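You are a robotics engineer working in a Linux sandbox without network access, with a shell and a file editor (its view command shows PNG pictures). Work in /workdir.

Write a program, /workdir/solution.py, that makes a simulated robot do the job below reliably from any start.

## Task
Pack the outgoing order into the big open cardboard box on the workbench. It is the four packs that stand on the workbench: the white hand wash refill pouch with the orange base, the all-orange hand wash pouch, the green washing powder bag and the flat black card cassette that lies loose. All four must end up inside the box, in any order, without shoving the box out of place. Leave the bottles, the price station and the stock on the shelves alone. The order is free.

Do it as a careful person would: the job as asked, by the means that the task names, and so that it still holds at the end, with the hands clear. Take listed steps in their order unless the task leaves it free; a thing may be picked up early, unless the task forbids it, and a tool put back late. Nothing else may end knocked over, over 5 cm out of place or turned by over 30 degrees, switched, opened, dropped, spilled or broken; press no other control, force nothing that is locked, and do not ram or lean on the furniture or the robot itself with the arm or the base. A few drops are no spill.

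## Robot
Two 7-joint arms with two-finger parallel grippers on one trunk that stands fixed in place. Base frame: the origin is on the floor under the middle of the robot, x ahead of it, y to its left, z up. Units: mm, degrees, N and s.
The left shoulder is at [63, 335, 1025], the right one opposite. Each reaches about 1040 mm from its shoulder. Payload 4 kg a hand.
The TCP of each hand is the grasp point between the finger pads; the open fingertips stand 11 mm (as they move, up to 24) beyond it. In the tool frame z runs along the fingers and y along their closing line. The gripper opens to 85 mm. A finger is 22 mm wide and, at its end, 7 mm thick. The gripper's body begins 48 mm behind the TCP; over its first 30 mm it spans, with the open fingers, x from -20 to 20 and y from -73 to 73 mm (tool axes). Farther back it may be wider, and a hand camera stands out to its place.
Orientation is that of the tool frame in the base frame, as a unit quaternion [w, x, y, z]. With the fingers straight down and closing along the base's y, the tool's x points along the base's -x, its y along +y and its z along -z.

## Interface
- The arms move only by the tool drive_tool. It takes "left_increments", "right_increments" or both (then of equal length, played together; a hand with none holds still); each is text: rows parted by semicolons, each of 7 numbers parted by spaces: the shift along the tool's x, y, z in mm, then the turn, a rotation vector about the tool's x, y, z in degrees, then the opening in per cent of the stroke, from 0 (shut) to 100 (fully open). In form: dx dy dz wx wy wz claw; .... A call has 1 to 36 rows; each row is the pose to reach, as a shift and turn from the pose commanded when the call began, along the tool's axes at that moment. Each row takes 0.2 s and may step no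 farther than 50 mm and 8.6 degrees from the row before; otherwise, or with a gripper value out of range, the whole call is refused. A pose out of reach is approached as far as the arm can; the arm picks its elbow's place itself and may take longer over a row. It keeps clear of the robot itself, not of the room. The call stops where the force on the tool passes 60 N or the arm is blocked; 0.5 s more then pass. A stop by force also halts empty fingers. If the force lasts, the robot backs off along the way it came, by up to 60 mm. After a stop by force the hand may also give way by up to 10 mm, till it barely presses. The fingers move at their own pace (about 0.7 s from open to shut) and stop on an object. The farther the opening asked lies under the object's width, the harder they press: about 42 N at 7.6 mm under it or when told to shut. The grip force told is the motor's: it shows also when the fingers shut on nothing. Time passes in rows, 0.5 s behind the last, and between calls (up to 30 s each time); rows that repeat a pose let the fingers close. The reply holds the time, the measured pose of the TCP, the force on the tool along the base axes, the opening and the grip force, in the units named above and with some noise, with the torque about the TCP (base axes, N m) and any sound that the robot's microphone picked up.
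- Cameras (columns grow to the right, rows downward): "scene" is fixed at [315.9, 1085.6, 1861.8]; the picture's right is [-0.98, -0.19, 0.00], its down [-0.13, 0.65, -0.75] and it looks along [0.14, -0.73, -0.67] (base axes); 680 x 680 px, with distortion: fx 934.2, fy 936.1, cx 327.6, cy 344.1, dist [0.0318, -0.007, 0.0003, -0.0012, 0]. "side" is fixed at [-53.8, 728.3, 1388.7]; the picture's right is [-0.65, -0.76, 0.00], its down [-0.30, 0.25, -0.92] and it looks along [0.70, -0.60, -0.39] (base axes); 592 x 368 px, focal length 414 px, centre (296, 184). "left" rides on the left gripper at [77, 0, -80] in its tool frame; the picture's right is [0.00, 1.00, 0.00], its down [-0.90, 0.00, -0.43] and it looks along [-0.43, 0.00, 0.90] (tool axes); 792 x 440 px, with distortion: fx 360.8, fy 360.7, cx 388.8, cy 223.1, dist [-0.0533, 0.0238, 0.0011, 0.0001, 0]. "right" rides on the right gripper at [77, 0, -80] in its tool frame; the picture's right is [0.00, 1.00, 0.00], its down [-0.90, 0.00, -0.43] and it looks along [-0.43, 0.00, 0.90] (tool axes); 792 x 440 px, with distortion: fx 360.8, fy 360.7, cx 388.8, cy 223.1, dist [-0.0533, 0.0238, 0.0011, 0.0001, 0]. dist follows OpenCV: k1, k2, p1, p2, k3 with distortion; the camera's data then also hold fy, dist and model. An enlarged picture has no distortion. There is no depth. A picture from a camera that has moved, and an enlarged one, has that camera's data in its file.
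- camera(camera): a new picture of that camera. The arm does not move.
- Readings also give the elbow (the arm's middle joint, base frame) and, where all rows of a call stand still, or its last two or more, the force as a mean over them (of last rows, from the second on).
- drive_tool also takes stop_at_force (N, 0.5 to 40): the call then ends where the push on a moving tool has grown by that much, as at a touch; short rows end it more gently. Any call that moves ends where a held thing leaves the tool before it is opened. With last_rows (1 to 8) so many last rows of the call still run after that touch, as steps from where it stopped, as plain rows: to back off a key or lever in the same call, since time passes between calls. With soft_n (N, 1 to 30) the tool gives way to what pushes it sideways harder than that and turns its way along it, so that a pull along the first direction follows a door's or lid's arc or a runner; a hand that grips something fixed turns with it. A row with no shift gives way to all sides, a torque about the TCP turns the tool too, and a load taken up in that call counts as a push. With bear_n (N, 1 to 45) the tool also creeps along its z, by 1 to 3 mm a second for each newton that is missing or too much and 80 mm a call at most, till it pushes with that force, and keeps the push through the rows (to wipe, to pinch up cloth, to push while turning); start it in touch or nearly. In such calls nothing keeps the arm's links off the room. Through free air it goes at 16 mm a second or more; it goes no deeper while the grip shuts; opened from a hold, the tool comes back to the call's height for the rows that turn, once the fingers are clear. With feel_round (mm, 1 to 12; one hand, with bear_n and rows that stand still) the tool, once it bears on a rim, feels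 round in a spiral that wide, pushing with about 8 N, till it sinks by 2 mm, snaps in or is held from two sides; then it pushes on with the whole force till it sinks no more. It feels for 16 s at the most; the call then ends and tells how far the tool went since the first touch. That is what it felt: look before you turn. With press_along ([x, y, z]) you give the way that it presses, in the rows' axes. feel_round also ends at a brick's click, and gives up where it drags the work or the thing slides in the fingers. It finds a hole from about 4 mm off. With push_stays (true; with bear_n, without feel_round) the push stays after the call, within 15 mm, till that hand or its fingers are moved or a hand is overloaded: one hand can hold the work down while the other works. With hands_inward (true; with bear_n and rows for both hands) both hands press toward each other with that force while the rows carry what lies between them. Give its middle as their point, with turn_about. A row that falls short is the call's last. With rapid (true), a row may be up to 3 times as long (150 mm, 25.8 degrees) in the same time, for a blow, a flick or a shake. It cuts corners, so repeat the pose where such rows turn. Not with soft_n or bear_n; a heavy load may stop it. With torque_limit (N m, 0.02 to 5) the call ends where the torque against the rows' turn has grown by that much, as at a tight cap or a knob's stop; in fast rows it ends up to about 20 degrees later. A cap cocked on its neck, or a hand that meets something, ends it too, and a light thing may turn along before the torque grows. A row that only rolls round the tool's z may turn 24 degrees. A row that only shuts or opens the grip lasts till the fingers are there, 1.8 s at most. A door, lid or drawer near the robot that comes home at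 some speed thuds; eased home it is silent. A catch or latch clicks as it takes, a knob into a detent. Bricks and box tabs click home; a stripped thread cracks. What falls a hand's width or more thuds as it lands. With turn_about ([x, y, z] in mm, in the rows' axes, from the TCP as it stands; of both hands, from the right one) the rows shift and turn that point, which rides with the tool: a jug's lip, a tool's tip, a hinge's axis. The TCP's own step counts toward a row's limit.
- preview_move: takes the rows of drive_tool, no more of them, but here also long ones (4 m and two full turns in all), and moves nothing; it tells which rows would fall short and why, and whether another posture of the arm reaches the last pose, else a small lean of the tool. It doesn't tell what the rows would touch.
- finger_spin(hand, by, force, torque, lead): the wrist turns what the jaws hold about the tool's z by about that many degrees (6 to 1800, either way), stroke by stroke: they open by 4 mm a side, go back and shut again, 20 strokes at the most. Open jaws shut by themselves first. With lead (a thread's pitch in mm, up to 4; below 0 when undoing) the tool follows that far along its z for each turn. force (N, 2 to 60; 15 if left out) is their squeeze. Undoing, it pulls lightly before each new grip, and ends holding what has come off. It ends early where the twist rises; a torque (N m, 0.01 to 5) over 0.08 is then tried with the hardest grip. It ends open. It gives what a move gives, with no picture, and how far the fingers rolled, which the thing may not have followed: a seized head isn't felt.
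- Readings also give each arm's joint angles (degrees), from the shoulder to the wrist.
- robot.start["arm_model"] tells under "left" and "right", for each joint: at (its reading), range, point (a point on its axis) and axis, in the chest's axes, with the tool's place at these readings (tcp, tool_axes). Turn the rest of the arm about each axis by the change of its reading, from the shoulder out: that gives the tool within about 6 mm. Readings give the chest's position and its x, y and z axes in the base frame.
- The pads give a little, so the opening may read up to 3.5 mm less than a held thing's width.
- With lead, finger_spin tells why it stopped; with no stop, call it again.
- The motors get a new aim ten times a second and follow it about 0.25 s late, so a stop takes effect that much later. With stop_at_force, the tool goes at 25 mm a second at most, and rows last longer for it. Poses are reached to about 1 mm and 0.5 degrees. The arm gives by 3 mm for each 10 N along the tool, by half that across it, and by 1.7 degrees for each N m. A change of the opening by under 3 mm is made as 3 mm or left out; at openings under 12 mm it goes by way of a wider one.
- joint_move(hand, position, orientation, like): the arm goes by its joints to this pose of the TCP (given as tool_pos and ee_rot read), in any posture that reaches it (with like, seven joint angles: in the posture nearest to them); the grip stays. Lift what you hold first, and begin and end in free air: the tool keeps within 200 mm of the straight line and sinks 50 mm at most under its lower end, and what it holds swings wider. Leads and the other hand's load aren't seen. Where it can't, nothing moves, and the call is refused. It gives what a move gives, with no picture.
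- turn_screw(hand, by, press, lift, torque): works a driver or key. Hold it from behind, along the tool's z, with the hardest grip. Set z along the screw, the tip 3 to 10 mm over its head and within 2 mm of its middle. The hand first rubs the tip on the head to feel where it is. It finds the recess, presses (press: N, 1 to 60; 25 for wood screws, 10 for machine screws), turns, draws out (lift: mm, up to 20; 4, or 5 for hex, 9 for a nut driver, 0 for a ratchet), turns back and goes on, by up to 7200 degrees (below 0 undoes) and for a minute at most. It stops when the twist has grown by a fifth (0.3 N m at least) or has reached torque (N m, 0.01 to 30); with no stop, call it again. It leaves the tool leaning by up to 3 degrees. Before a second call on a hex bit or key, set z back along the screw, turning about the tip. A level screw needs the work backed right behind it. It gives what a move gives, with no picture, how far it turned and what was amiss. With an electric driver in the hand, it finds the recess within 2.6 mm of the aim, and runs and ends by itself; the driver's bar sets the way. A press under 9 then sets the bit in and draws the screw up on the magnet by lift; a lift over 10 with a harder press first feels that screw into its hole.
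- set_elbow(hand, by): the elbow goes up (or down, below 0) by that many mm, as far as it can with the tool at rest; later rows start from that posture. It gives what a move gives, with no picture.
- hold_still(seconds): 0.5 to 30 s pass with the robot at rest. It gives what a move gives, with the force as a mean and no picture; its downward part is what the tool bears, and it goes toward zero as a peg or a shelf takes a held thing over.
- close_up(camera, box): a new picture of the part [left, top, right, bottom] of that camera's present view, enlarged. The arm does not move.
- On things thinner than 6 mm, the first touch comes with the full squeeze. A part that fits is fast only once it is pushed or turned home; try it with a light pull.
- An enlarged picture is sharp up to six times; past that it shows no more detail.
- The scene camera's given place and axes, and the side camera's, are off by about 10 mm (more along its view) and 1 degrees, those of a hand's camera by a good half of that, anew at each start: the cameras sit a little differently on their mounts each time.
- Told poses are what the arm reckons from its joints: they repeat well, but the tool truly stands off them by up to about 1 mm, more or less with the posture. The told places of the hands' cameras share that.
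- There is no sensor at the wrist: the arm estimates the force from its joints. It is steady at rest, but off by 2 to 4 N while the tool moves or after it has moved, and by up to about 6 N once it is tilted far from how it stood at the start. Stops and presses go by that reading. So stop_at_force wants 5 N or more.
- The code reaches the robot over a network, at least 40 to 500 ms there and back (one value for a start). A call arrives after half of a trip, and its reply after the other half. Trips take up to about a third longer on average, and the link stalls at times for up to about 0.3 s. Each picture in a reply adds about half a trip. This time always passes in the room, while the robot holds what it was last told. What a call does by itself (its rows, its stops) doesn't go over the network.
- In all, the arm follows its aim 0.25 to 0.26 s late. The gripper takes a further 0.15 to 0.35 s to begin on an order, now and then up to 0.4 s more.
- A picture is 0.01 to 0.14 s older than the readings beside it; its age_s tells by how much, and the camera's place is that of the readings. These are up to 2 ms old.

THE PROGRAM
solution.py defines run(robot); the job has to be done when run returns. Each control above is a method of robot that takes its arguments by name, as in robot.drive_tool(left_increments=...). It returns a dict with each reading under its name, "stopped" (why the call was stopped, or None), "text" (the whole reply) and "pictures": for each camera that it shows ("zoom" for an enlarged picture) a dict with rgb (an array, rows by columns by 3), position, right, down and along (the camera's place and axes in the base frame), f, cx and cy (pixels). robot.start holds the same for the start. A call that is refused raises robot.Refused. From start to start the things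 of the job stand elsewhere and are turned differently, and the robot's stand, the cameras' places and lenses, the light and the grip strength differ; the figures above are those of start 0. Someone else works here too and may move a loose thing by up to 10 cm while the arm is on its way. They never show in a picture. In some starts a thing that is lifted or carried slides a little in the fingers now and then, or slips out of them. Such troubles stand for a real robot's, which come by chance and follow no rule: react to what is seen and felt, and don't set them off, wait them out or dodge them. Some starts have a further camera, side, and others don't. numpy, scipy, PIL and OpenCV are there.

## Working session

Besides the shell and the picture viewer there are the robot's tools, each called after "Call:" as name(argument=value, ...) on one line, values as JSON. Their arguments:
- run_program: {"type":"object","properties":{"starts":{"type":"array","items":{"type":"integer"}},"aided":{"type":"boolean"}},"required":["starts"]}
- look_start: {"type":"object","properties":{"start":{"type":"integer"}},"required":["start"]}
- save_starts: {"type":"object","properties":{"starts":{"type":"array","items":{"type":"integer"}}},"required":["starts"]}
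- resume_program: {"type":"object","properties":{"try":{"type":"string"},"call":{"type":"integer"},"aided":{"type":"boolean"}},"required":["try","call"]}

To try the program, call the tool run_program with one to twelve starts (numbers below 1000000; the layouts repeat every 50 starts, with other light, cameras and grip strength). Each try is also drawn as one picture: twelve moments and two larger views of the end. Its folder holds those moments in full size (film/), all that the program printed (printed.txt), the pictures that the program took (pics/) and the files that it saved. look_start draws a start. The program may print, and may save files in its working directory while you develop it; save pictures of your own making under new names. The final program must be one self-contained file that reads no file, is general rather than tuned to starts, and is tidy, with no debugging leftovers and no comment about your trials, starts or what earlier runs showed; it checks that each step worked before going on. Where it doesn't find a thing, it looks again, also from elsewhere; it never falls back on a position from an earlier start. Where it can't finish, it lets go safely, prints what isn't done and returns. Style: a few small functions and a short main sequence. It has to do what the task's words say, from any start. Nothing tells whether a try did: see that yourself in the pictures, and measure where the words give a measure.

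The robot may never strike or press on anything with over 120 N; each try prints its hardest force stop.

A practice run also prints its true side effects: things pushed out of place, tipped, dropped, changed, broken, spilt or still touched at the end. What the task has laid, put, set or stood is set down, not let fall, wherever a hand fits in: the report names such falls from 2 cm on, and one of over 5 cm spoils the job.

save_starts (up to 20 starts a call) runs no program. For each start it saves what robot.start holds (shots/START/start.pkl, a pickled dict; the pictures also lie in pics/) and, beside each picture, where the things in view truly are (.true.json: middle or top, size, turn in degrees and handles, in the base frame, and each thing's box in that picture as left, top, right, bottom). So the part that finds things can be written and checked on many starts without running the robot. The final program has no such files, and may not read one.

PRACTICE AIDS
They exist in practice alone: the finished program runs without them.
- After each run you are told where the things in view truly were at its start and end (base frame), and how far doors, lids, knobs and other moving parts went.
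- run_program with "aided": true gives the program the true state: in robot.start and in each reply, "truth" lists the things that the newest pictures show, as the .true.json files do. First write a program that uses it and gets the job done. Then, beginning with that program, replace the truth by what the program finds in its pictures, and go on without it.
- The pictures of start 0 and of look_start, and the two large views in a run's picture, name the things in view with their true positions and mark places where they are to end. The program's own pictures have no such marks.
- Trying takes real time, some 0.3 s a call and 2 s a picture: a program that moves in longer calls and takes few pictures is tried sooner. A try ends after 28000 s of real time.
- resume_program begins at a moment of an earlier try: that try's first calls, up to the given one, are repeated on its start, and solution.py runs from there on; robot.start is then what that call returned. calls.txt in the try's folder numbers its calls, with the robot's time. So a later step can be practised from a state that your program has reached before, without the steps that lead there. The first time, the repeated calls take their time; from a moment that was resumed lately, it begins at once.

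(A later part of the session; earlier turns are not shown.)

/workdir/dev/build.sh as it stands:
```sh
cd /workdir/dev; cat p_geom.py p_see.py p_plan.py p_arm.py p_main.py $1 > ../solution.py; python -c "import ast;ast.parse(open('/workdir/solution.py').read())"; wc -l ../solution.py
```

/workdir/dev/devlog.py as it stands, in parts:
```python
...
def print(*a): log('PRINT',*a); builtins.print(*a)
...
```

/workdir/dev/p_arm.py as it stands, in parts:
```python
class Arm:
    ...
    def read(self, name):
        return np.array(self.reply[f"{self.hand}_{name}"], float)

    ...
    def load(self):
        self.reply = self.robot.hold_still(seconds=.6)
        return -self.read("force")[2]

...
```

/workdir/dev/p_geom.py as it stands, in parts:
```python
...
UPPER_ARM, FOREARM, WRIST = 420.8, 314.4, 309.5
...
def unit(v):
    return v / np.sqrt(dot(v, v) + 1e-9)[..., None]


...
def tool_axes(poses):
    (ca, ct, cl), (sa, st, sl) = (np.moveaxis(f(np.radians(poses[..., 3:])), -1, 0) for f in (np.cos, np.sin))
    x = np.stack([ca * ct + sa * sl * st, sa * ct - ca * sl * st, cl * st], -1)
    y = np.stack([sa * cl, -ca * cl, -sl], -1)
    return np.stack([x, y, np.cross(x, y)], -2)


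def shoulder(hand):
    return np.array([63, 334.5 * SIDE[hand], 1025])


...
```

```bash
cd /workdir/dev; cat p_plan.py p_arm.py
```

```text
def between(corners, steps):
    share = np.linspace(0, 1, steps + 1)[1:, None]
    legs = corners[..., :-1, None, :] * (1 - share) + corners[..., 1:, None, :] * share
    return legs.reshape(*corners.shape[:-2], -1, corners.shape[-1])


def at_level(pack, grasps, poses, level):
    centres, radii = pack_body(pack, grasps, poses)
    return poses + UP * (level - (centres[..., 2] - radii).min(-1))[:, None]


def eased(pack, poses, back, incline):
    out = bearing(pack.hand, poses)
    moved = poses + np.c_[-back[:, None] * heading(out), 0 * back, 0 * back, incline[:, None] * heading(out - poses[:, 3])]
    moved[:, :2] += sway(pack, poses) - sway(pack, moved)
    return moved


def transfer(pack, box, plans):
    """The tool's way: hover, grasp, lifted, high, over the box, nearly down, down."""
    face, tilt, lean, along, back, incline, u, v, turn, pitch, lean_in, drop, back_in, incline_in = plans.T
    out = bearing(pack.hand, pack.pose)
    az, tilt = out + face + wrap(pack.pose[2] - out - face, 180), np.clip(tilt, -15, 45)
    cos, sin = heading(tilt).T
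    depth = np.minimum(30, 50 * cos - 20 * abs(sin) - 4) if pack.soft else 6 + 0 * cos
    at = pack.pose[:2] + heading(az) * np.clip(along, -42, 42)[:, None] * (not pack.soft)
    grasp = np.c_[at, BENCH + pack.size[2] - depth, az, tilt, lean * heading(out - az)[:, 1] * pack.soft]
    spot = box.pose[:2] + np.c_[turned(np.c_[u, v], box.pose[2])]
    down = np.c_[spot, 0 * u, bearing(pack.hand, spot) + turn, tilt + pitch, lean_in * heading(-turn)[:, 1] * pack.soft]
    for pose in (grasp, down):
        pose[:, :2] -= sway(pack, pose)
    down = at_level(pack, grasp, down, FLOOR + np.maximum(drop, 0))
    high = at_level(pack, grasp, eased(pack, grasp, back, incline), RIM + 30)
    over = at_level(pack, grasp, eased(pack, down, back_in, incline_in), RIM + 30)
    lifted = eased(pack, grasp, back, 0 * back) + 40 * UP
    return np.stack([grasp + 75 * UP, grasp, lifted, high, over, down + 40 * UP, down], 1)


def troubles(pack, box, others, reserved, plans):
    way = transfer(pack, box, plans)
    poses = np.concatenate([way[:, :3], between(way[:, 2:4], 3), way[:, 3:5].mean(1, keepdims=True),
                            way[:, 4:5], between(way[:, 4:6], 3), way[:, 6:]], 1)
    centres, radii, spare = arm_body(pack.hand, poses, 60 if pack.soft else 85, pack.kg * (np.arange(12) > 1)[:, None])
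    body, sizes = pack_body(pack, way[:, 1:2], poses[:, 1:])
    taking = clearance(body[:, :5], sizes, [box, *others])
    putting = np.minimum(clearance(body[:, 6:], sizes, [box, *others]).min(1), clearance(body[:, -1], sizes, reserved))
    outside = np.abs(turned(body[:, -1].mean(1) - [*box.pose[:2], 0], -box.pose[2])).T - np.array(box.size[:2]) / 2 + 45
    fall = body[:, -1, :, 2].mean(1) - pack_spheres(pack)[:, 2].mean() - (FLOOR - BENCH)
    swing = abs(poses[..., 4] - poses[:, :1, 4]).max(1) * pack.soft
    terms = [short(spare.min(1), 15, 0), short(clearance(centres, radii, [box, *others]).min(1), 28, 8),
             short(taking.min(1) + np.maximum(15 - taking[:, 0], 0), 25, 8), short(putting, 28, 10), 5 * np.maximum(outside.max(1), 0),
             short(-abs(poses[..., 5]).max(1), -25, -45), short(-swing, 0, -15), short(-fall, 0, -42) + fall / 20,
             (way[:, [1, 6], 5] ** 2).sum(1) / 45 ** 2, ((plans[:, 1] - 15) / 45) ** 2,
             ((plans / [300, 1e9, 150, 100, 120, 60, 1e9, 1e9, 250, 150, 150, 100, 250, 60]) ** 2).sum(1)]
    return terms


def trouble(*job):
    return sum(troubles(*job))


SPREAD = np.array([50, 16, 15, 30, 40, 10, 45, 35, 25, 15, 15, 12, 35, 15])


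def plan_one(pack, box, others, corner):
    cost = lambda plans: trouble(pack, box, others, [], plans) - plans[:, 6:8] @ corner / 150
    turns = wrap(box.pose[2] - bearing(pack.hand, box.pose) + np.array([0, 90]), 180)
    tries = [minimise(cost, [0, 20, 5, 0, 20, 5, *corner * [80, 50], turn, 0, 10, 0, 10, 10], SPREAD, 120, 9) for turn in turns]
    pack.plan, _ = minimise(cost, min(tries, key=lambda found: found[1])[0], SPREAD / 4, 120, 12)
    return trouble(pack, box, others, [], pack.plan[None])[0]


def as_packed(pack, box):
    way = transfer(pack, box, pack.plan[None])[0]
    return replace(pack, pose=np.r_[pack_body(pack, way[1], way[6])[0].mean(0)[:2], way[6, 3]], packed=True)


def polish(order, packed, box):
    costs = []
    for k, pack in enumerate(order):
        spots = [as_packed(p, box) for p in order]
        cost = lambda plans: trouble(pack, box, packed + spots[:k] + order[k + 1:], spots[k + 1:], plans)
        pack.plan, least = minimise(cost, pack.plan, SPREAD / 4, 120, 12)
        costs.append(least)
    return max(costs)


def draft(todo, packed, box, shuffle):
    """Gives each pack a corner of the box, and an order in which none is in another's way."""
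    corners = np.array([(1, 1), (1, -1), (-1, 1), (-1, -1)])
    x, y = turned(corners * box.size[:2], box.pose[2])
    corners = corners[RANDOM.permutation(4) if shuffle else np.lexsort([-x, y < np.median(y)])]
    for pack in packed:
        corners = np.delete(corners, np.argmax(corners @ turned(pack.pose[:2] - box.pose[:2], -box.pose[2])), 0)
    todo = sorted(todo, key=lambda pack: (pack.soft, pack.hand, -pack.pose[0]))
    corner, order = dict(zip(todo, corners)), []
    while todo:
        for pack in todo:
            others = packed + [as_packed(p, box) for p in order] + [p for p in todo if p is not pack]
            if plan_one(pack, box, others, corner[pack]) < 10:
                break
        todo.remove(pack)
        order.append(pack)
    return order


def schedule(todo, packed, box):
    """The packs in the order to take them, each with its plan."""
    best, least = todo, np.inf
    for attempt in range(10):
        order = [replace(pack) for pack in todo]
        if attempt or any(pack.plan is None for pack in order):
            order = draft(order, packed, box, attempt > 0)
        worst = polish(order, packed, box)
        if worst > 3:
            worst = polish(order, packed, box)
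        if worst < least:
            best, least = order, worst
        if least < 3.5 + .4 * attempt:
            break
    return best, least


def viewpoint(hand, target, eye, things):
    """A pose that brings the hand's camera close to the eye point, looking at the target."""
    def cost(poses):
        centres, radii, spare = arm_body(hand, poses, 85)
        axes = tool_axes(poses)
        camera = poses[:, :3] + CAMERA_PLACE @ axes
        aim = unit(target - camera) - CAMERA_AIM @ axes
        return (short(spare, 20, 5) + short(clearance(centres, radii, things), 60, 40) + dot(camera - eye, camera - eye) / 50 ** 2
                + dot(aim, aim) / .15 ** 2 + ((poses[:, 3] - bearing(hand, poses)) / 40) ** 2 + (poses[:, 5] / 25) ** 2)

    out = bearing(hand, target)
    return minimise(cost, [*eye[:2] - 50 * heading(out), eye[2] - 100, out, 30, 0], [60, 60, 40, 20, 15, 15], rounds=16)[0]


class Arm:
    def __init__(self, robot, hand):
        self.robot, self.hand, self.reply, self.gap = robot, hand, robot.start, 85
        self.camera = Camera()
        self.mirror = np.array([1, SIDE[hand], 1, SIDE[hand], 1, SIDE[hand]])

    def read(self, name):
        return np.array(self.reply[f"{self.hand}_{name}"], float)

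    @property
    def pose(self):
        at = self.read("tool_pos")
        az, lean, tilt = (Rotation.from_quat(np.roll(self.read("ee_rot"), -1)) * FLIP).as_euler("ZXY", degrees=True)
        rolled = bearing(self.hand, at) - SIDE[self.hand] * self.read("joint angles")[6]
        return np.array([*at, rolled + wrap(az - rolled), -tilt, lean])

    def drive(self, poses, **options):
        for first in range(0, len(poses), 36):
            part, here = poses[first:first + 36], self.pose
            back = attitude(here).inv()
            rows = np.c_[back.apply(part[:, :3] - here[:3]), (back * attitude(part)).as_rotvec(degrees=True)]
            text = "; ".join(" ".join(f"{v:.2f}" for v in (*row, self.gap / .85)) for row in rows)
            self.reply = self.robot.drive_tool(**{f"{self.hand}_increments": text}, **options)
            if self.reply["stopped"]:
                return False
        return True

    def move(self, *corners, step=36.0, **options):
        way = np.vstack([self.pose, *corners])
        rows = np.maximum(np.linalg.norm(np.diff(way[:, :3], axis=0), axis=1) / step, np.abs(np.diff(way[:, 3:], axis=0)).sum(1) / 7.5)
        marks = np.r_[0, np.cumsum(rows + 1e-6)]
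        at = np.linspace(0, marks[-1], int(marks[-1]) + 2)
        at = np.convolve(np.r_[0, 0, at, at[-1], at[-1]], np.ones(3) / 3, "valid")[1:]
        return self.drive(np.stack([np.interp(at, marks, way[:, k]) for k in range(6)], 1), **options)

    def grip(self, gap):
        self.gap = gap
        return self.drive(self.pose[None])

    def look(self):
        return View(self.robot.camera(camera=self.hand)["pictures"][self.hand], self.camera)

    def load(self):
        self.reply = self.robot.hold_still(seconds=.6)
        return -self.read("force")[2]

    def holds(self, pack):
        low, high = (.6, 15) if pack.soft else (pack.size[1] - 6, pack.size[1] + 4)
        return low < self.read("width") < high

    def rise(self):
        pose = self.pose
        if pose[2] < CLEAR:
            self.move(pose + (CLEAR - pose[2]) * UP)
```

```bash
cd /workdir/dev; cat p_main.py devlog.py
```

```text
CLEAR = 1090
SURVEY = np.array([(500, 300, 1270, -80, 20, 28), (560, 170, 1340, -20, 45, 0), (690, 360, 1270, 0, 38, 0), (500, 450, 1320, 10, 38, 0)])
SEEN, SURE = .55, 1.0


class Job:
    def __init__(self, robot):
        self.arms = {hand: Arm(robot, hand) for hand in SIDE}
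        self.box = Thing("box", (362, 271, 240))
        self.packs = [Thing("cassette", (114, 74, 30), .2), Thing("green", (160, 78, 220), 1.05),
                      Thing("orange", (135, 74, 225), .75), Thing("white", (125, 72, 225), .75)]
        self.busy = None

    def known(self, but=None):
        return [thing for thing in (self.box, *self.packs) if thing.pose is not None and thing is not but]

    def use(self, hand):
        """Sends the other arm home, so that only one is over the bench."""
        if self.busy and self.busy.hand != hand:
            self.busy.rise()
            self.busy.move(SURVEY[-1] * self.busy.mirror)
        self.busy = self.arms.get(hand)
        return self.busy

    def tour(self, jitter):
        views = []
        for hand in sorted(SIDE, key=lambda hand: self.arms[hand] is not self.busy):
            arm = self.use(hand)
            arm.rise()
            for pose in SURVEY:
                arm.move(pose * arm.mirror + jitter * RANDOM.uniform(-1, 1, 6) * [40, 50, 20, 20, 6, 12])
                views.append(arm.look())
        return views

    def find(self, views):
        """Places the box and the packs that are not in it; the surest match claims its spot first."""
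        pose, score = locate(self.box, views, self.box, [], (400, -350), (1000, 350))
        self.box.pose = pose if score > .75 else self.box.pose
        missing = [pack for pack in self.packs if not pack.packed]
        for pack in missing:
            pack.pose = None
        fits = {}
        while missing and self.box.pose is not None:
            for pack in missing:
                if pack not in fits or any(np.linalg.norm(fits[pack][0][:2] - p.pose[:2]) < 110 for p in self.known() if p.kg):
                    fits[pack] = locate(pack, views, self.box, self.known(), (330, -720), (1000, 720))
            pack = max(missing, key=lambda pack: fits[pack][1])
            pack.pose = fits[pack][0] if fits[pack][1] > SEEN else None
            missing.remove(pack)

    def spot(self, arm, pack):
        """Looks at a pack from where the hand is; tells how far it is from where it was thought, or None."""
        pose, score = locate(pack, [arm.look()], self.box, self.known(pack), pack.pose[:2] - 115, pack.pose[:2] + 120)
        if score < (SURE if pack.soft else 2 * SURE):
            return None
        shift = np.linalg.norm([*pose[:2] - pack.pose[:2], 2 * wrap(pose[2] - pack.pose[2], 180)])
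        pack.pose = pose
        return shift

    def inspect(self, arm, pack):
        """Finds a pack from close by; a pouch shows its top edge best from the side."""
        top = np.r_[pack.pose[:2], BENCH + pack.size[2]]
        face = heading(pack.pose[2] + 90)
        face *= np.sign(face @ (shoulder(arm.hand) - top)[:2])
        for aside, above in ((110, 210), (-110, 210), (170, 330)) if pack.soft else ((0, 420), (90, 420), (-90, 420)):
            arm.move(viewpoint(arm.hand, top - [0, 0, 30], top + np.r_[aside * face, above], self.known()))
            shift = self.spot(arm, pack)
            if shift is not None:
                return shift
        return None

    def take(self, arm, pack):
        shift = self.inspect(arm, pack)
        if shift is None:
            pack.pose = None
        if shift is None or shift > 20:
            return False
        hover, grasp = self.way(pack)[:2]
        arm.gap = 60 if pack.soft else 85
        arm.move(hover + max(CLEAR - 40 - hover[2], 0) * UP, hover)
        if not pack.soft:
            for height in (75, 26):
                arm.move(self.way(pack)[1] + height * UP, step=12, stop_at_force=10)
                shift = self.spot(arm, pack)
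                if shift is None or shift > 12:
                    return False
            grasp = self.way(pack)[1]
            arm.move(grasp + 24 * UP)
        arm.move(grasp, step=6, stop_at_force=9)
        if arm.pose[2] > grasp[2] + 4:
            return False
        arm.grip(0)
        return arm.holds(pack)

    def way(self, pack):
        return transfer(pack, self.box, pack.plan[None])[0]

    def lower(self, arm, pack, way):
        """Goes down the way until something bears the pack; tells whether that can be the floor."""
        hanging = arm.load()
        for _ in range(8):
            left = way[way[:, 2] < arm.pose[2] - 1]
            if not len(left) or arm.move(*left, step=8, stop_at_force=6) or hanging - arm.load() > 4 or not arm.holds(pack):
                break
        return arm.pose[2] < way[-1, 2] + (52 if pack.soft else 25)

    def let_go(self, arm, pack):
        """Opens and draws the fingers off. Film may cling to a pad: pushing past it and rocking strips it off."""
        here = arm.pose
        arm.grip(45 if pack.soft else 85)
        for attempt in range(10 * pack.soft):
            arm.move(here - (28 if attempt else 12) * UP, step=6, stop_at_force=12)
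            if attempt % 2:
                rocks = here + RANDOM.uniform(-1, 1, (30, 6)) * [0, 0, 0, 12, 20, 0]
                centres, radii, spare = arm_body(arm.hand, rocks, 45)
                for pose in rocks[(spare > 0) & (clearance(centres, radii, self.known(pack)) > 5)][:3]:
                    arm.move(pose, stop_at_force=12)
            arm.move(here - 4 * UP)
            resting = arm.load()
            drawn = arm.move(here + 40 * UP, step=6, stop_at_force=6)
            load = arm.load()
            if drawn and (load < 4.5 or load - resting < 3):
                return True
        return not pack.soft

    def carry(self, arm, pack):
        _, grasp, lifted, high, over, near, down = self.way(pack)
        if arm.move(lifted, high, step=25) and arm.move(over, step=25) and arm.holds(pack):
            if self.lower(arm, pack, np.array([near, down - 8 * UP])):
                if not self.let_go(arm, pack):
                    raise Stuck(f"the {pack.name} pack clings to a finger")
                arm.move(*[pose for pose in (near, over) if pose[2] > arm.pose[2]])
                pack.pose, pack.packed = as_packed(pack, self.box).pose, True
                return
            if arm.holds(pack) and arm.move(over, step=25) and arm.move(high, step=25):
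                self.lower(arm, pack, np.array([lifted, grasp - 8 * UP]))
                self.let_go(arm, pack)
        pack.pose = None

    def review(self, arm):
        """Looks into the box from two sides, to learn where it and the packs in it stand now."""
        middle, views = np.r_[self.box.pose[:2], RIM - 60], []
        for aside in (70 * SIDE[arm.hand], -70 * SIDE[arm.hand]):
            arm.move(viewpoint(arm.hand, middle, middle + [-20, aside, 420], self.known()))
            views.append(arm.look())
        for thing in self.known():
            if thing.packed or thing is self.box:
                pose, score = locate(thing, views, self.box, [], thing.pose[:2] - 60, thing.pose[:2] + 65)
                if score > SURE:
                    thing.pose = pose

    def work(self, start):
        views = [View(start["pictures"][hand], arm.camera) for hand, arm in self.arms.items()] + self.tour(0)
        calibrate(views, [arm.camera for arm in self.arms.values()])
        self.find(views)
        searches = 0
        for _ in range(16):
            if len(self.known()) < 5 and searches < 4:
                searches += 1
                self.find(self.tour(1))
            packed = [pack for pack in self.packs if pack.packed]
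            todo = [pack for pack in self.known() if pack.kg and not pack.packed]
            if not todo:
                if len(packed) == 4 or searches == 4:
                    return
                continue
            order, _ = schedule(todo, packed, self.box)
            self.packs = order + [pack for pack in self.packs if pack not in todo]
            pack = order[0]
            arm = self.use(pack.hand)
            if self.take(arm, pack):
                self.carry(arm, pack)
            arm.grip(60 if pack.soft else 85)
            arm.rise()
            arm.grip(85)
            if pack.packed:
                self.review(arm)


class Stuck(Exception):
    pass


def run(robot):
    job = Job(robot)
    try:
        job.work(robot.start)
        job.use(None)
    except (Stuck, robot.Refused) as reason:
        print("Stopped:", reason)
    for pack in job.packs:
        if not pack.packed:
            print(f"Not done: the {pack.name} pack is not in the box.")


import pickle, time, builtins, traceback
np.set_printoptions(precision=1, suppress=True, linewidth=200)
NAMES={'cassette':'card cassette','white':'hand wash refill pouch','orange':'sandal hand wash pouch','green':'washing powder bag','box':'open cardboard box'}
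TRUTH={}; STATE={'n':0,'tag':'','t':0}
def log(*a):
    with open('log.txt','a') as f: builtins.print(*a,file=f)
def print(*a): log('PRINT',*a); builtins.print(*a)
def _look(self):
    r=self.robot.camera(camera=self.hand)
    for t in r.get('truth') or []: TRUTH[t['name']]=t
    p=dict(r['pictures'][self.hand]); p['rgb']=cv2.imencode('.png',p['rgb'])[1]; STATE['n']+=1
    import sys; tag=sys._getframe(1).f_code.co_name
    pickle.dump({'pic':p,'pose':self.pose,'hand':self.hand,'gap':self.gap,'truth':dict(TRUTH),'cam':(self.camera.offset,self.camera.wood),
                 'things':[(t.name,t.pose,t.packed) for t in (STATE['job'].box,*STATE['job'].packs)]},open(f"v{STATE['n']:03d}_{tag}.pkl",'wb'))
    return View(r['pictures'][self.hand],self.camera)
Arm.look=_look
_locate=locate
def locate(thing,views,*a,**k):
    p,s=_locate(thing,views,*a,**k); t=TRUTH.get(NAMES[thing.name]); e=''
    if t: e=f"err {np.array([*turned(p[:2]-t['centre'][:2],-p[2]),wrap(p[2]-t.get('yaw',np.nan),180)])} z{t['centre'][2]:.0f}"
    log(f"  loc v{STATE['n']} {thing.name}{' IN' if thing.packed else ''} n={len(views)} {p} s={s:.2f} was {thing.pose} {e}"); return p,s
locate=locate
_drive=Arm.drive
def _d(self,poses,**o):
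    ok=_drive(self,poses,**o); import sys; f=sys._getframe(2).f_code.co_name
    err=self.pose-poses[-1]
    if f in('take','carry','lower','let_go') or not ok or np.abs(err).max()>4:
        log(f"    {f} t={self.reply['time_s']:.0f} {self.hand[0]} {self.pose} err={err[:3]}{'' if np.abs(err[3:]).max()<2 else err[3:]} F={self.read('force')} w={self.read('width')} {'' if ok else 'STOP '+self.reply['stopped'][11:70]}")
    return ok
Arm.drive=_d
_schedule=schedule
def schedule(*a):
    t=time.process_time(); o,c=_schedule(*a); log(f'PLAN {c:.1f} {time.process_time()-t:.0f}s',[p.name for p in o],o[0].plan.round()); return o,c
for _n in ('take','carry','let_go','lower','tour'):
    def _w(f,n):
        def g(self,*a,**k):
            r=f(self,*a,**k)
            if n!='tour': log(f'{n.upper()} {a[1].name} -> {r if n!="carry" else a[1].packed}')
            else: log('TOUR')
            return r
        return g
    setattr(Job,_n,_w(getattr(Job,_n),_n))
_init=Job.__init__
def _i(self,robot):
    _init(self,robot); STATE['job']=self
    for t in robot.start.get('truth') or []: TRUTH[t['name']]=t
    pickle.dump({h:robot.start['pictures'][h]|{'rgb':cv2.imencode('.png',robot.start['pictures'][h]['rgb'])[1]} for h in SIDE},open('v000_start.pkl','wb'))
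Job.__init__=_i
_run=run
def run(robot):
    try: _run(robot)
    except Exception: log('CRASH',traceback.format_exc())
    log('END',[(p.name,p.pose) for p in STATE['job'].known()])
```

Call:
run_program(starts=[0], aided=true)

```text
start 0: the program ran to its end; ended at 277 s after 103 calls; force stops 0; side effects: handwash is still touched; picture: runs/027_start0/film.png
truly, at the start (base frame, mm): card cassette middle [554.0, 319.0, 775.0], turned -165.0 degrees; open cardboard box middle [716.0, 21.0, 880.0], turned 78.0 degrees; sandal hand wash pouch middle [514.0, -434.0, 872.0], turned -136.0 degrees; washing powder bag middle [611.0, 484.0, 870.0], turned 58.0 degrees; hand wash refill pouch middle [768.0, -329.0, 872.0], turned -101.0 degrees
truly, at the end (base frame, mm): card cassette middle [776.0, 104.0, 781.0], turned -163.0 degrees; open cardboard box middle [716.0, 21.0, 880.0], turned 78.0 degrees; sandal hand wash pouch middle [627.0, -70.0, 988.0]; washing powder bag middle [678.0, 15.0, 875.0]; hand wash refill pouch middle [745.0, -81.0, 877.0]; middle workbench drawer middle [682.0, -130.0, 638.0], slid to 0.0 (shut 0.0, open 475.0)
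truly, parts that move: price station power key slides from 0 (shut) to 2 (open) mm: -0 at the start, -0 to -0 on the way, -0 at the end; left workbench drawer slides from 0 (shut) to 475 (open) mm: 0 at the start, 0 to 0 on the way, 0 at the end; middle workbench drawer slides from 0 (shut) to 475 (open) mm: 0 at the start, 0 to 0 on the way, 0 at the end; price station lid turns from 0 (shut) to 92 (open) degrees: -0 at the start, -0 to -0 on the way, -0 at the end; price station print key slides from 0 (shut) to 2 (open) mm: -0 at the start, -0 to -0 on the way, -0 at the end; right workbench drawer slides from 0 (shut) to 475 (open) mm: 0 at the start, 0 to 0 on the way, 0 at the end
Stopped: row 1 steps farther than a row can; nothing moved
Not done: the orange pack is not in the box.
```

```bash
cd /workdir/runs/027_start0; cat log.txt | cut -c1-220
```

```text
TOUR
  loc v8 box n=10 [712.3  20.1  78.1] s=1.07 was None err [-1.6  3.4  0.1] z880
  loc v8 cassette n=10 [554.9 317.9  15.7] s=2.27 was None err [ 0.6 -1.3  0.7] z775
  loc v8 green n=10 [614.1 482.   57.9] s=1.20 was None err [-0.1 -3.6 -0.1] z870
  loc v8 orange n=10 [ 766.2 -330.4   76.9] s=1.41 was None err [ 158.2 -222.1   32.9] z872
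  loc v8 white n=10 [ 766.8 -326.5   77. ] s=1.57 was None err [ 2.1  1.8 -2. ] z872
  loc v8 orange n=10 [ 513.3 -432.7   41.9] s=0.92 was None err [ 0.3  1.5 -2.1] z872
PLAN 0.8 2s ['cassette', 'green', 'white', 'orange'] [ -3.  15.  -3.  -7.  -2.   2.  90. -35.  36.   0.   4.  -3.  12.   5.]
  loc v9 cassette n=1 [554.9 318.3  15.1] s=3.35 was [554.9 317.9  15.7] err [ 0.7 -0.9  0.1] z775
    take t=73 l [549.1 316.6 859.9  15.   15.3  -0.3] err=[0.7 0.  0.9] F=[-1.9 -1.9 -0.5] w=85.2 
    take t=74 l [547.8 316.2 858.2  15.6  15.3   0.2] err=[-0.6 -0.4 -0.8] F=[-1.9 -1.8 -0.4] w=85.2 
  loc v10 cassette n=1 [554.8 317.8  15.2] s=3.34 was [554.9 318.3  15.1] err [ 0.5 -1.3  0.2] z775
    take t=78 l [548.5 316.  809.8  15.   15.1  -0.3] err=[ 0.1 -0.1 -0.2] F=[-2.4 -2.1  2.8] w=85.2 
  loc v11 cassette n=1 [549.8 316.3  15.7] s=2.41 was [554.8 317.8  15.2] err [-4.8 -1.4  0.7] z775
    take t=80 l [543.7 314.4 808.1  15.6  15.3   0.2] err=[ 0.4 -0.1  0.1] F=[-2.3 -1.2  0.6] w=85.2 
    take t=82 l [543.3 314.8 783.7  15.6  15.2   0.2] err=[-0.   0.3 -0.3] F=[-2.1 -1.3  1.5] w=85.2 
    take t=84 l [543.6 314.8 784.7  15.5  15.3  -0.1] err=[0.3 0.  1. ] F=[-2.3 -1.3  0.9] w=74.0 
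TAKE cassette -> True
    carry t=87 l [ 544.9  314.4 1055.3   16.    17.3   -0.6] err=[-0.9 -0.  -0.4] F=[-1.1 -1.5 -2.5] w=74.0 
    carry t=91 l [ 753.1  104.5 1059.4   16.8   20.    -3.2] err=[-0.2 -0.5  1.1] F=[-0.5 -0.9 -2.2] w=74.0 
    lower t=105 l [765.3 101.  790.7  17.6  15.4  -0.2] err=[ 0.6 -0.2  9.7] F=[-3.1 -1.8  1.2] w=74.0 STOP row 36 (left hand): the force on the tool changed by as muc
    lower t=108 l [765.4 101.  790.6  17.6  15.5  -0.1] err=[ 0.7 -0.2  9.6] F=[-2.6 -2.6  1.2] w=74.0 STOP row 4 (left hand): the force on the tool changed by as much
LOWER cassette -> True
    let_go t=110 l [765.4 101.2 790.6  17.   15.4  -0.1] err=[0. 0. 0.] F=[-2.6 -2.5  0.6] w=85.2 
LET_GO cassette -> True
    carry t=113 l [ 754.6  104.4 1058.3   17.3   19.7   -2.9] err=[ 1.3 -0.6 -0. ] F=[-0.7 -0.5  0.8] w=85.2 
CARRY cassette -> True
  loc v13 box n=2 [712.5  17.7  78. ] s=1.44 was [712.3  20.1  78.1] err [-3.9  2.7 -0. ] z880
  loc v13 cassette IN n=2 [776.8 103.2  17.4] s=2.86 was [771.1 103.2  17.2] err [ 0.6 -1.   0.4] z781
PLAN 0.6 0s ['green', 'white', 'orange'] [  4.  23.  -2.  -2.   3.  -2.   7.  33. -32.  -2.   6.  -2.  23.   5.]
  loc v14 green n=1 [613.7 481.   57.9] s=2.34 was [614.1 482.   57.9] err [-1.1 -3.9 -0.1] z870
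    take t=131 l [ 613.4  480.5 1024.4   57.8   23.1    1.4] err=[-0.8 -0.2 -0.6] F=[-0.2 -1.7  1.6] w=60.4 
    take t=136 l [614.7 481.  949.7  57.8  23.4   0.9] err=[ 0.5  0.3 -0.3] F=[ 0.  -0.4  1.3] w=60.4 
    take t=137 l [614.9 481.  950.2  57.8  23.5   0.8] err=[0.2 0.  0.5] F=[ 0.4 -0.5  0.3] w=1.6 
TAKE green -> True
    carry t=141 l [ 613.7  478.6 1219.4   57.9   21.9    2.7] err=[ 1.6 -1.1 -0.6] F=[-0.9 -1.4 -9. ] w=1.6 
    carry t=146 l [ 660.5   39.6 1218.1  -57.8   25.3    6.3] err=[ 1.2 -0.6 -1.9] F=[-0.6 -2.4 -8.7] w=1.6 
    lower t=158 l [680.4  30.5 993.7 -58.3  21.4   3.5] err=[-0.3 -0.4 46.7] F=[-0.6 -2.5 -1.2] w=1.6 STOP row 32 (left hand): the force on the tool changed by as muc
LOWER green -> True
    let_go t=162 l [680.5  30.8 993.3 -58.4  21.3   3.5] err=[ 1.  -0.2 -1.1] F=[-1.5 -2.4  4.2] w=44.8 
    let_go t=164 l [679.6  31.5 981.3 -58.4  21.3   3.5] err=[ 0.1  0.5 -1.1] F=[-1.9 -1.9  2.7] w=44.8 
    let_go t=165 l [679.1  31.3 990.2 -57.9  21.3   3.4] err=[-0.4  0.3 -0.2] F=[-2.  -0.2  2.2] w=44.8 
    let_go t=169 l [ 679.8   31.4 1034.7  -58.3   21.4    3.5] err=[0.3 0.4 0.3] F=[-1.6 -2.8  1.3] w=44.8 
LET_GO green -> True
    carry t=173 l [ 658.6   40.  1220.   -57.8   25.5    6. ] err=[-0.7 -0.2  0. ] F=[-1.9 -0.1  1.1] w=44.8 
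CARRY green -> True
  loc v16 box n=2 [712.7  17.6  78. ] s=1.45 was [712.5  17.7  78. ] err [-4.   2.6  0. ] z880
  loc v16 green IN n=2 [685.7  11.8 120.7] s=0.93 was [681.9  31.7 -57.9] err [-2.2  0.6  nan] z875
  loc v16 cassette IN n=2 [776.6 104.   17. ] s=2.81 was [776.8 103.2  17.4] err [ 0.6 -0.2  0. ] z781
PLAN 0.6 0s ['white', 'orange'] [ 30.  25.   8.  -4.  15.  16. -99. -54.  30.  -5.  20. -13.   1.  11.]
  loc v17 white n=1 [ 765.6 -325.9   75.5] s=2.53 was [ 766.8 -326.5   77. ] err [ 2.4  3.1 -3.5] z872
    take t=194 r [ 762.2 -325.  1030.4   75.7   25.6   -7.7] err=[-0.1  0.   0.4] F=[ 1.   0.4 -0.5] w=60.4 
    take t=198 r [ 762.1 -325.   954.6   75.2   25.4   -7.3] err=[-0.2  0.  -0.4] F=[-0.9 -1.1 -1.3] w=60.4 
    take t=200 r [ 762.2 -324.7  954.3   75.2   25.4   -7.3] err=[ 0.1  0.3 -0.3] F=[-3.3  2.2  0.1] w=1.6 
TAKE white -> True
    carry t=204 r [ 740.  -322.8 1225.5   75.6   29.5  -22.8] err=[-0.6  0.7  0.5] F=[ -0.8  -1.5 -10.4] w=1.6 
    carry t=207 r [ 738.8  -85.1 1224.2   49.7   29.9  -15.6] err=[ 0.1  0.8 -0.8] F=[-0.4 -1.4 -9.8] w=1.6 
    lower t=220 r [740.3 -86.3 974.7  49.5  21.2  -9.7] err=[-1.2  0.8 22.7] F=[-0.3 -1.  -3.9] w=2.0 STOP row 35 (right hand): the force on the tool changed by as mu
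    lower t=222 r [740.6 -86.7 974.5  49.5  21.5  -9.9] err=[-0.9  0.4 22.5] F=[-0.2  1.4 -1. ] w=1.2 STOP row 3 (right hand): the force on the tool changed by as muc
LOWER white -> True
    let_go t=226 r [740.7 -86.7 973.6  49.3  21.4  -9.9] err=[ 0.1 -0.1 -0.3] F=[-0.4 -0.8 -1.5] w=44.8 
    let_go t=227 r [740.3 -86.5 960.   49.6  20.5  -9.8] err=[-0.3  0.1 -1.9] F=[-1.2 -0.7 -1.7] w=44.8 
    let_go t=229 r [740.5 -86.5 969.6  49.3  21.2  -9.7] err=[-0.1  0.1 -0.3] F=[-0.6 -0.6 -2.5] w=44.8 
    let_go t=233 r [ 740.2  -87.  1014.3   49.3   21.5  -10.1] err=[-0.4 -0.4  0.4] F=[-0.1  0.1 -3.2] w=44.8 
LET_GO white -> True
    carry t=237 r [ 739.2  -86.5 1225.3   49.3   29.9  -14.7] err=[ 0.5 -0.6  0.3] F=[ 0.2 -0.7 -1.9] w=44.8 
CARRY white -> True
  loc v19 box n=2 [711.5  24.4  78. ] s=1.34 was [712.7  17.6  78. ] err [ 2.3  5.1 -0. ] z880
  loc v19 white IN n=2 [741.9 -76.2  52.6] s=1.61 was [744.9 -89.9  49.5] err [2.  5.4 nan] z877
  loc v19 green IN n=2 [667.3  34.3 120.2] s=1.00 was [681.9  31.7 -57.9] err [22.  -0.4  nan] z875
  loc v19 cassette IN n=2 [775.8 105.3  16.7] s=3.10 was [776.6 104.   17. ] err [ 0.2  1.3 -0.3] z781
PLAN 0.6 0s ['orange'] [  12.   13.   -2.   -1.    4.   -0. -104.   67.   91.    0.   -1.   -2.   -1.   19.]
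  loc v20 orange n=1 [ 515.  -431.6   41.7] s=2.37 was [ 513.3 -432.7   41.9] err [ 2.4  1.2 -2.3] z872
    take t=255 r [ 515.8 -431.3 1029.6   41.7   12.7    1.2] err=[ 0.4  0.7 -0.4] F=[ 0.4 -1.6 -0.4] w=60.0 
    take t=259 r [ 515.2 -432.4  955.3   41.7   12.6    1.2] err=[-0.2 -0.4  0.3] F=[-0.5 -2.1 -1.2] w=60.0 
    take t=261 r [ 515.1 -432.4  955.4   41.7   12.7    1.4] err=[-0.1  0.   0.1] F=[ 0.3 -0.2 -1.6] w=1.6 
TAKE orange -> True
    carry t=264 r [ 511.4 -430.6 1225.7   41.8   12.6    1.4] err=[0.  0.5 0.7] F=[ 0.9 -0.9 -7.4] w=1.6 
    carry t=269 r [ 612.5  -88.1 1222.3  112.    12.5  -17.4] err=[ -5.7 -21.6  -2.7][-4.5 -0.2  1.1] F=[-1.3 -0.6 -9.5] w=2.0 
PRINT Stopped: row 1 steps farther than a row can; nothing moved
PRINT Not done: the orange pack is not in the box.
END [('box', array([711.5,  24.4,  78. ])), ('orange', array([ 515. , -431.6,   41.7])), ('white', array([741.9, -76.2,  52.6])), ('green', array([667.3,  34.3, 120.2])), ('cassette', array([775.8, 105.3,  16.7]))]
```

View /workdir/runs/027_start0/film.png

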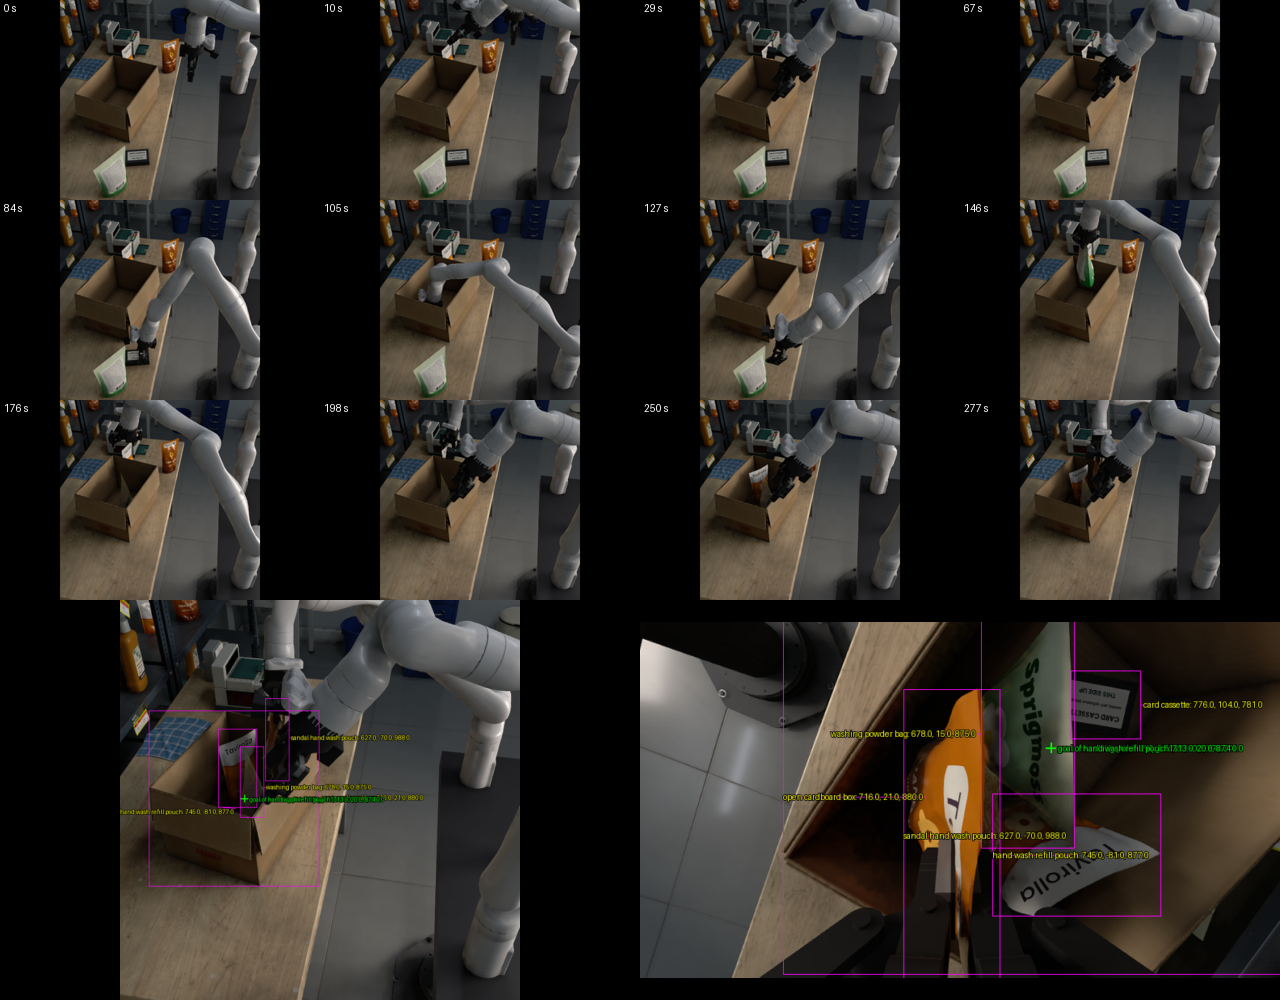

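```bash
cd /workdir/runs/027_start0; ls | head -50; tail -8 calls.txt | cut -c1-900
```

```text
calls.txt
film
film.png
log.txt
pics
printed.txt
solution.py
v000_start.pkl
v001_tour.pkl
v002_tour.pkl
v003_tour.pkl
v004_tour.pkl
v005_tour.pkl
v006_tour.pkl
v007_tour.pkl
v008_tour.pkl
v009_spot.pkl
v010_spot.pkl
v011_spot.pkl
v012_review.pkl
v013_review.pkl
v014_spot.pkl
v015_review.pkl
v016_review.pkl
v017_spot.pkl
v018_review.pkl
v019_review.pkl
v020_spot.pkl
95 250.6 s camera
96 254.9 s drive_tool
97 259.0 s drive_tool
98 261.0 s drive_tool
99 264.4 s drive_tool
100 268.7 s drive_tool
101 270.1 s hold_still
102 277.1 s drive_tool
```

```bash
cd /workdir; cat > solution.py <<'E'
def run(robot):
    print(robot.start["text"][:1500])
    print(robot.preview_move(right_increments="0 0 0 0 0 0 0")["text"][:300])
E
```

```text
(no output)
```

Call:
resume_program(try="027_start0", call=100)

```text
start 0: the program ran to its end; ended at 269 s after 1 calls; force stops 0; side effects: handwash is still touched; picture: runs/028_start0/film.png
truly, at the start (base frame, mm): card cassette middle [554.0, 319.0, 775.0], turned -165.0 degrees; open cardboard box middle [716.0, 21.0, 880.0], turned 78.0 degrees; sandal hand wash pouch middle [514.0, -434.0, 872.0], turned -136.0 degrees; washing powder bag middle [611.0, 484.0, 870.0], turned 58.0 degrees; hand wash refill pouch middle [768.0, -329.0, 872.0], turned -101.0 degrees
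truly, at the end (base frame, mm): card cassette middle [776.0, 104.0, 781.0], turned -163.0 degrees; open cardboard box middle [716.0, 21.0, 880.0], turned 78.0 degrees; sandal hand wash pouch middle [627.0, -73.0, 1141.0]; washing powder bag middle [678.0, 15.0, 875.0]; hand wash refill pouch middle [745.0, -81.0, 877.0]
truly, parts that move: price station power key slides from 0 (shut) to 2 (open) mm: -0 at the start, -0 to -0 on the way, -0 at the end; left workbench drawer slides from 0 (shut) to 475 (open) mm: 0 at the start, 0 to 0 on the way, 0 at the end; middle workbench drawer slides from 0 (shut) to 475 (open) mm: 0 at the start, 0 to 0 on the way, 0 at the end; price station lid turns from 0 (shut) to 92 (open) degrees: -0 at the start, -0 to -0 on the way, -0 at the end; price station print key slides from 0 (shut) to 2 (open) mm: -0 at the start, -0 to -0 on the way, -0 at the end; right workbench drawer slides from 0 (shut) to 475 (open) mm: 0 at the start, 0 to 0 on the way, 0 at the end
time_s: 268.7
left_tool_pos: [501.9, 450.5, 1318.1]
left_ee_rot: [-0.027, 0.943, 0.081, 0.323]
left_force: [-0.5, -1.0, -0.7]
left_wrist_torque: [0.26, -0.24, -0.18]
left_width: 84.8
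left_gripper_force: 0.0
left_joint angles: [38.2, -6.8, 48.4, 72.2, 4.1, 74.4, 2.1]
left_elbow: [29.0, 363.9, 1443.0]
right_tool_pos: [612.8, -87.9, 1222.3]
right_ee_rot: [-0.005, 0.536, 0.824, 0.185]
right_force: [-1.3, -0.6, -9.5]
right_wrist_torque: [-0.06, -0.26, 0.0]
right_width: 2.0
right_gripper_force: 36.3
right_joint angles: [175.4, -45.6, 90.6, 33.3, 53.8, 105.3, 72.7]
right_elbow: [356.0, -342.2, 1324.1]
right hand out of reach, approached as far as the arm can: row 17 (row 17: joint 1 at its end (1 is at the shoulder); short by 15.0 mm and 3.0 degrees)
right joints allow a turn about the tool's z of: [250.0, -100.0]
chest position: [0.1, 0.1, 1024.9]
chest axes: [[1.0, 0.0, -0.0002], [0.0, 1.0, 0.0], [0.0002, 0.0, 1.0]]
every row is in reach
```

```bash
cd /workdir/dev; python - <<'E'
s=open('devlog.py').read()
s=s.replace("""    if f in('take','carry','lower','let_go') or not ok or np.abs(err).max()>4:
""","""    if 1:
""").replace("""w={self.read('width')} ""","""w={self.read('width')} j={self.read('joint angles').round().astype(int)} sw={swivel(self):.0f} """)
s=s.replace("_drive=Arm.drive\n","""def swivel(a):
    p=a.pose; reach=p[:3]-WRIST*tool_axes(p)[2]-shoulder(a.hand); out=unit(reach); ac=unit(np.cross([0,0,1],out)); e=a.read('elbow')-shoulder(a.hand)
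    return np.degrees(np.arctan2(e@ac,e@np.cross(out,ac)))
_drive=Arm.drive
""")
open('devlog.py','w').write(s)
E
sh build.sh devlog.py; python - <<'E'
import pickle
s=pickle.load(open('/workdir/shots/0/start.pkl','rb'))
for h in ('left','right'):
    print(h)
    m=s['arm_model'][h]
    print(m if not isinstance(m,dict) else {k:(v if k!='joints' else '') for k,v in m.items()})
    if isinstance(m,dict) and 'joints' in m:
        for j in m['joints']: print(j)
E
```

```text
787 ../solution.py
left
{'at': [30.18, 2.48, -0.78, 77.4, 0.03, 100.14, 149.04], 'range': [[-175.0, 175.0], [-126.0, 126.0], [-175.0, 175.0], [2.0, 145.0], [-175.0, 175.0], [-117.0, 117.0], [-175.0, 175.0]], 'point': [[60.0, 330.0, -128.4], [62.7, 334.6, 0.0], [73.8, 335.6, 210.2], [78.4, 325.5, 420.4], [251.1, 214.5, 457.0], [340.4, 160.8, 475.6], [340.3, 160.6, 308.2]], 'axis': [[0.0, 0.0, -1.0], [0.5027, 0.8645, 0.0], [0.0374, -0.0217, 0.9991], [0.5144, 0.8576, -0.0006], [0.8443, -0.5063, 0.1758], [0.5143, 0.8576, 0.0], [-0.0002, 0.0001, -1.0]], 'slides': [False, False, False, False, False, False, False], 'tcp': [340.2, 160.7, 166.1], 'tool_axes': [[-1.0, -0.0003, 0.0002], [-0.0003, 1.0, 0.0001], [-0.0002, 0.0001, -1.0]]}
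right
{'at': [33.53, 7.0, -1.39, 72.36, 0.14, 100.58, 145.11], 'range': [[-175.0, 175.0], [-126.0, 126.0], [-175.0, 175.0], [2.0, 145.0], [-175.0, 175.0], [-117.0, 117.0], [-175.0, 175.0]], 'point': [[60.0, -330.0, -128.4], [63.0, -334.5, 0.0], [87.9, -325.6, 208.8], [105.6, -306.2, 417.6], [270.0, -183.9, 456.1], [355.3, -124.2, 475.7], [355.3, -123.9, 308.2]], 'axis': [[0.0, 0.0, 1.0], [-0.5523, 0.8336, 0.0], [-0.1016, -0.0673, -0.9925], [-0.5723, 0.82, 0.003], [-0.8062, -0.562, -0.1846], [-0.572, 0.8203, 0.0006], [-0.0005, -0.0011, 1.0]], 'slides': [False, False, False, False, False, False, False], 'tcp': [355.4, -123.7, 166.2], 'tool_axes': [[-1.0, 0.0, -0.0005], [0.0, 1.0, 0.0011], [0.0005, 0.0011, -1.0]]}
```

Call:
run_program(starts=[0], aided=true)

```text
start 0: the program ran to its end; ended at 319 s after 131 calls; force stops 0; side effects: handwash is still touched; picture: runs/029_start0/film.png
truly, at the start (base frame, mm): card cassette middle [554.0, 319.0, 775.0], turned -165.0 degrees; open cardboard box middle [716.0, 21.0, 880.0], turned 78.0 degrees; sandal hand wash pouch middle [514.0, -434.0, 872.0], turned -136.0 degrees; washing powder bag middle [611.0, 484.0, 870.0], turned 58.0 degrees; hand wash refill pouch middle [768.0, -329.0, 872.0], turned -101.0 degrees
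truly, at the end (base frame, mm): card cassette middle [774.0, 102.0, 781.0], turned -166.0 degrees; open cardboard box middle [716.0, 21.0, 880.0], turned 78.0 degrees; sandal hand wash pouch middle [625.0, -120.0, 1128.0]; washing powder bag middle [662.0, 38.0, 875.0]; hand wash refill pouch middle [762.0, -90.0, 877.0]
truly, parts that move: price station power key slides from 0 (shut) to 2 (open) mm: -0 at the start, -0 to -0 on the way, -0 at the end; left workbench drawer slides from 0 (shut) to 475 (open) mm: 0 at the start, 0 to 0 on the way, 0 at the end; middle workbench drawer slides from 0 (shut) to 475 (open) mm: 0 at the start, 0 to 0 on the way, 0 at the end; price station lid turns from 0 (shut) to 92 (open) degrees: -0 at the start, -0 to -0 on the way, -0 at the end; price station print key slides from 0 (shut) to 2 (open) mm: -0 at the start, -0 to -0 on the way, -0 at the end; right workbench drawer slides from 0 (shut) to 475 (open) mm: 0 at the start, 0 to 0 on the way, 0 at the end
Stopped: row 1 steps farther than a row can; nothing moved
Not done: the orange pack is not in the box.
```

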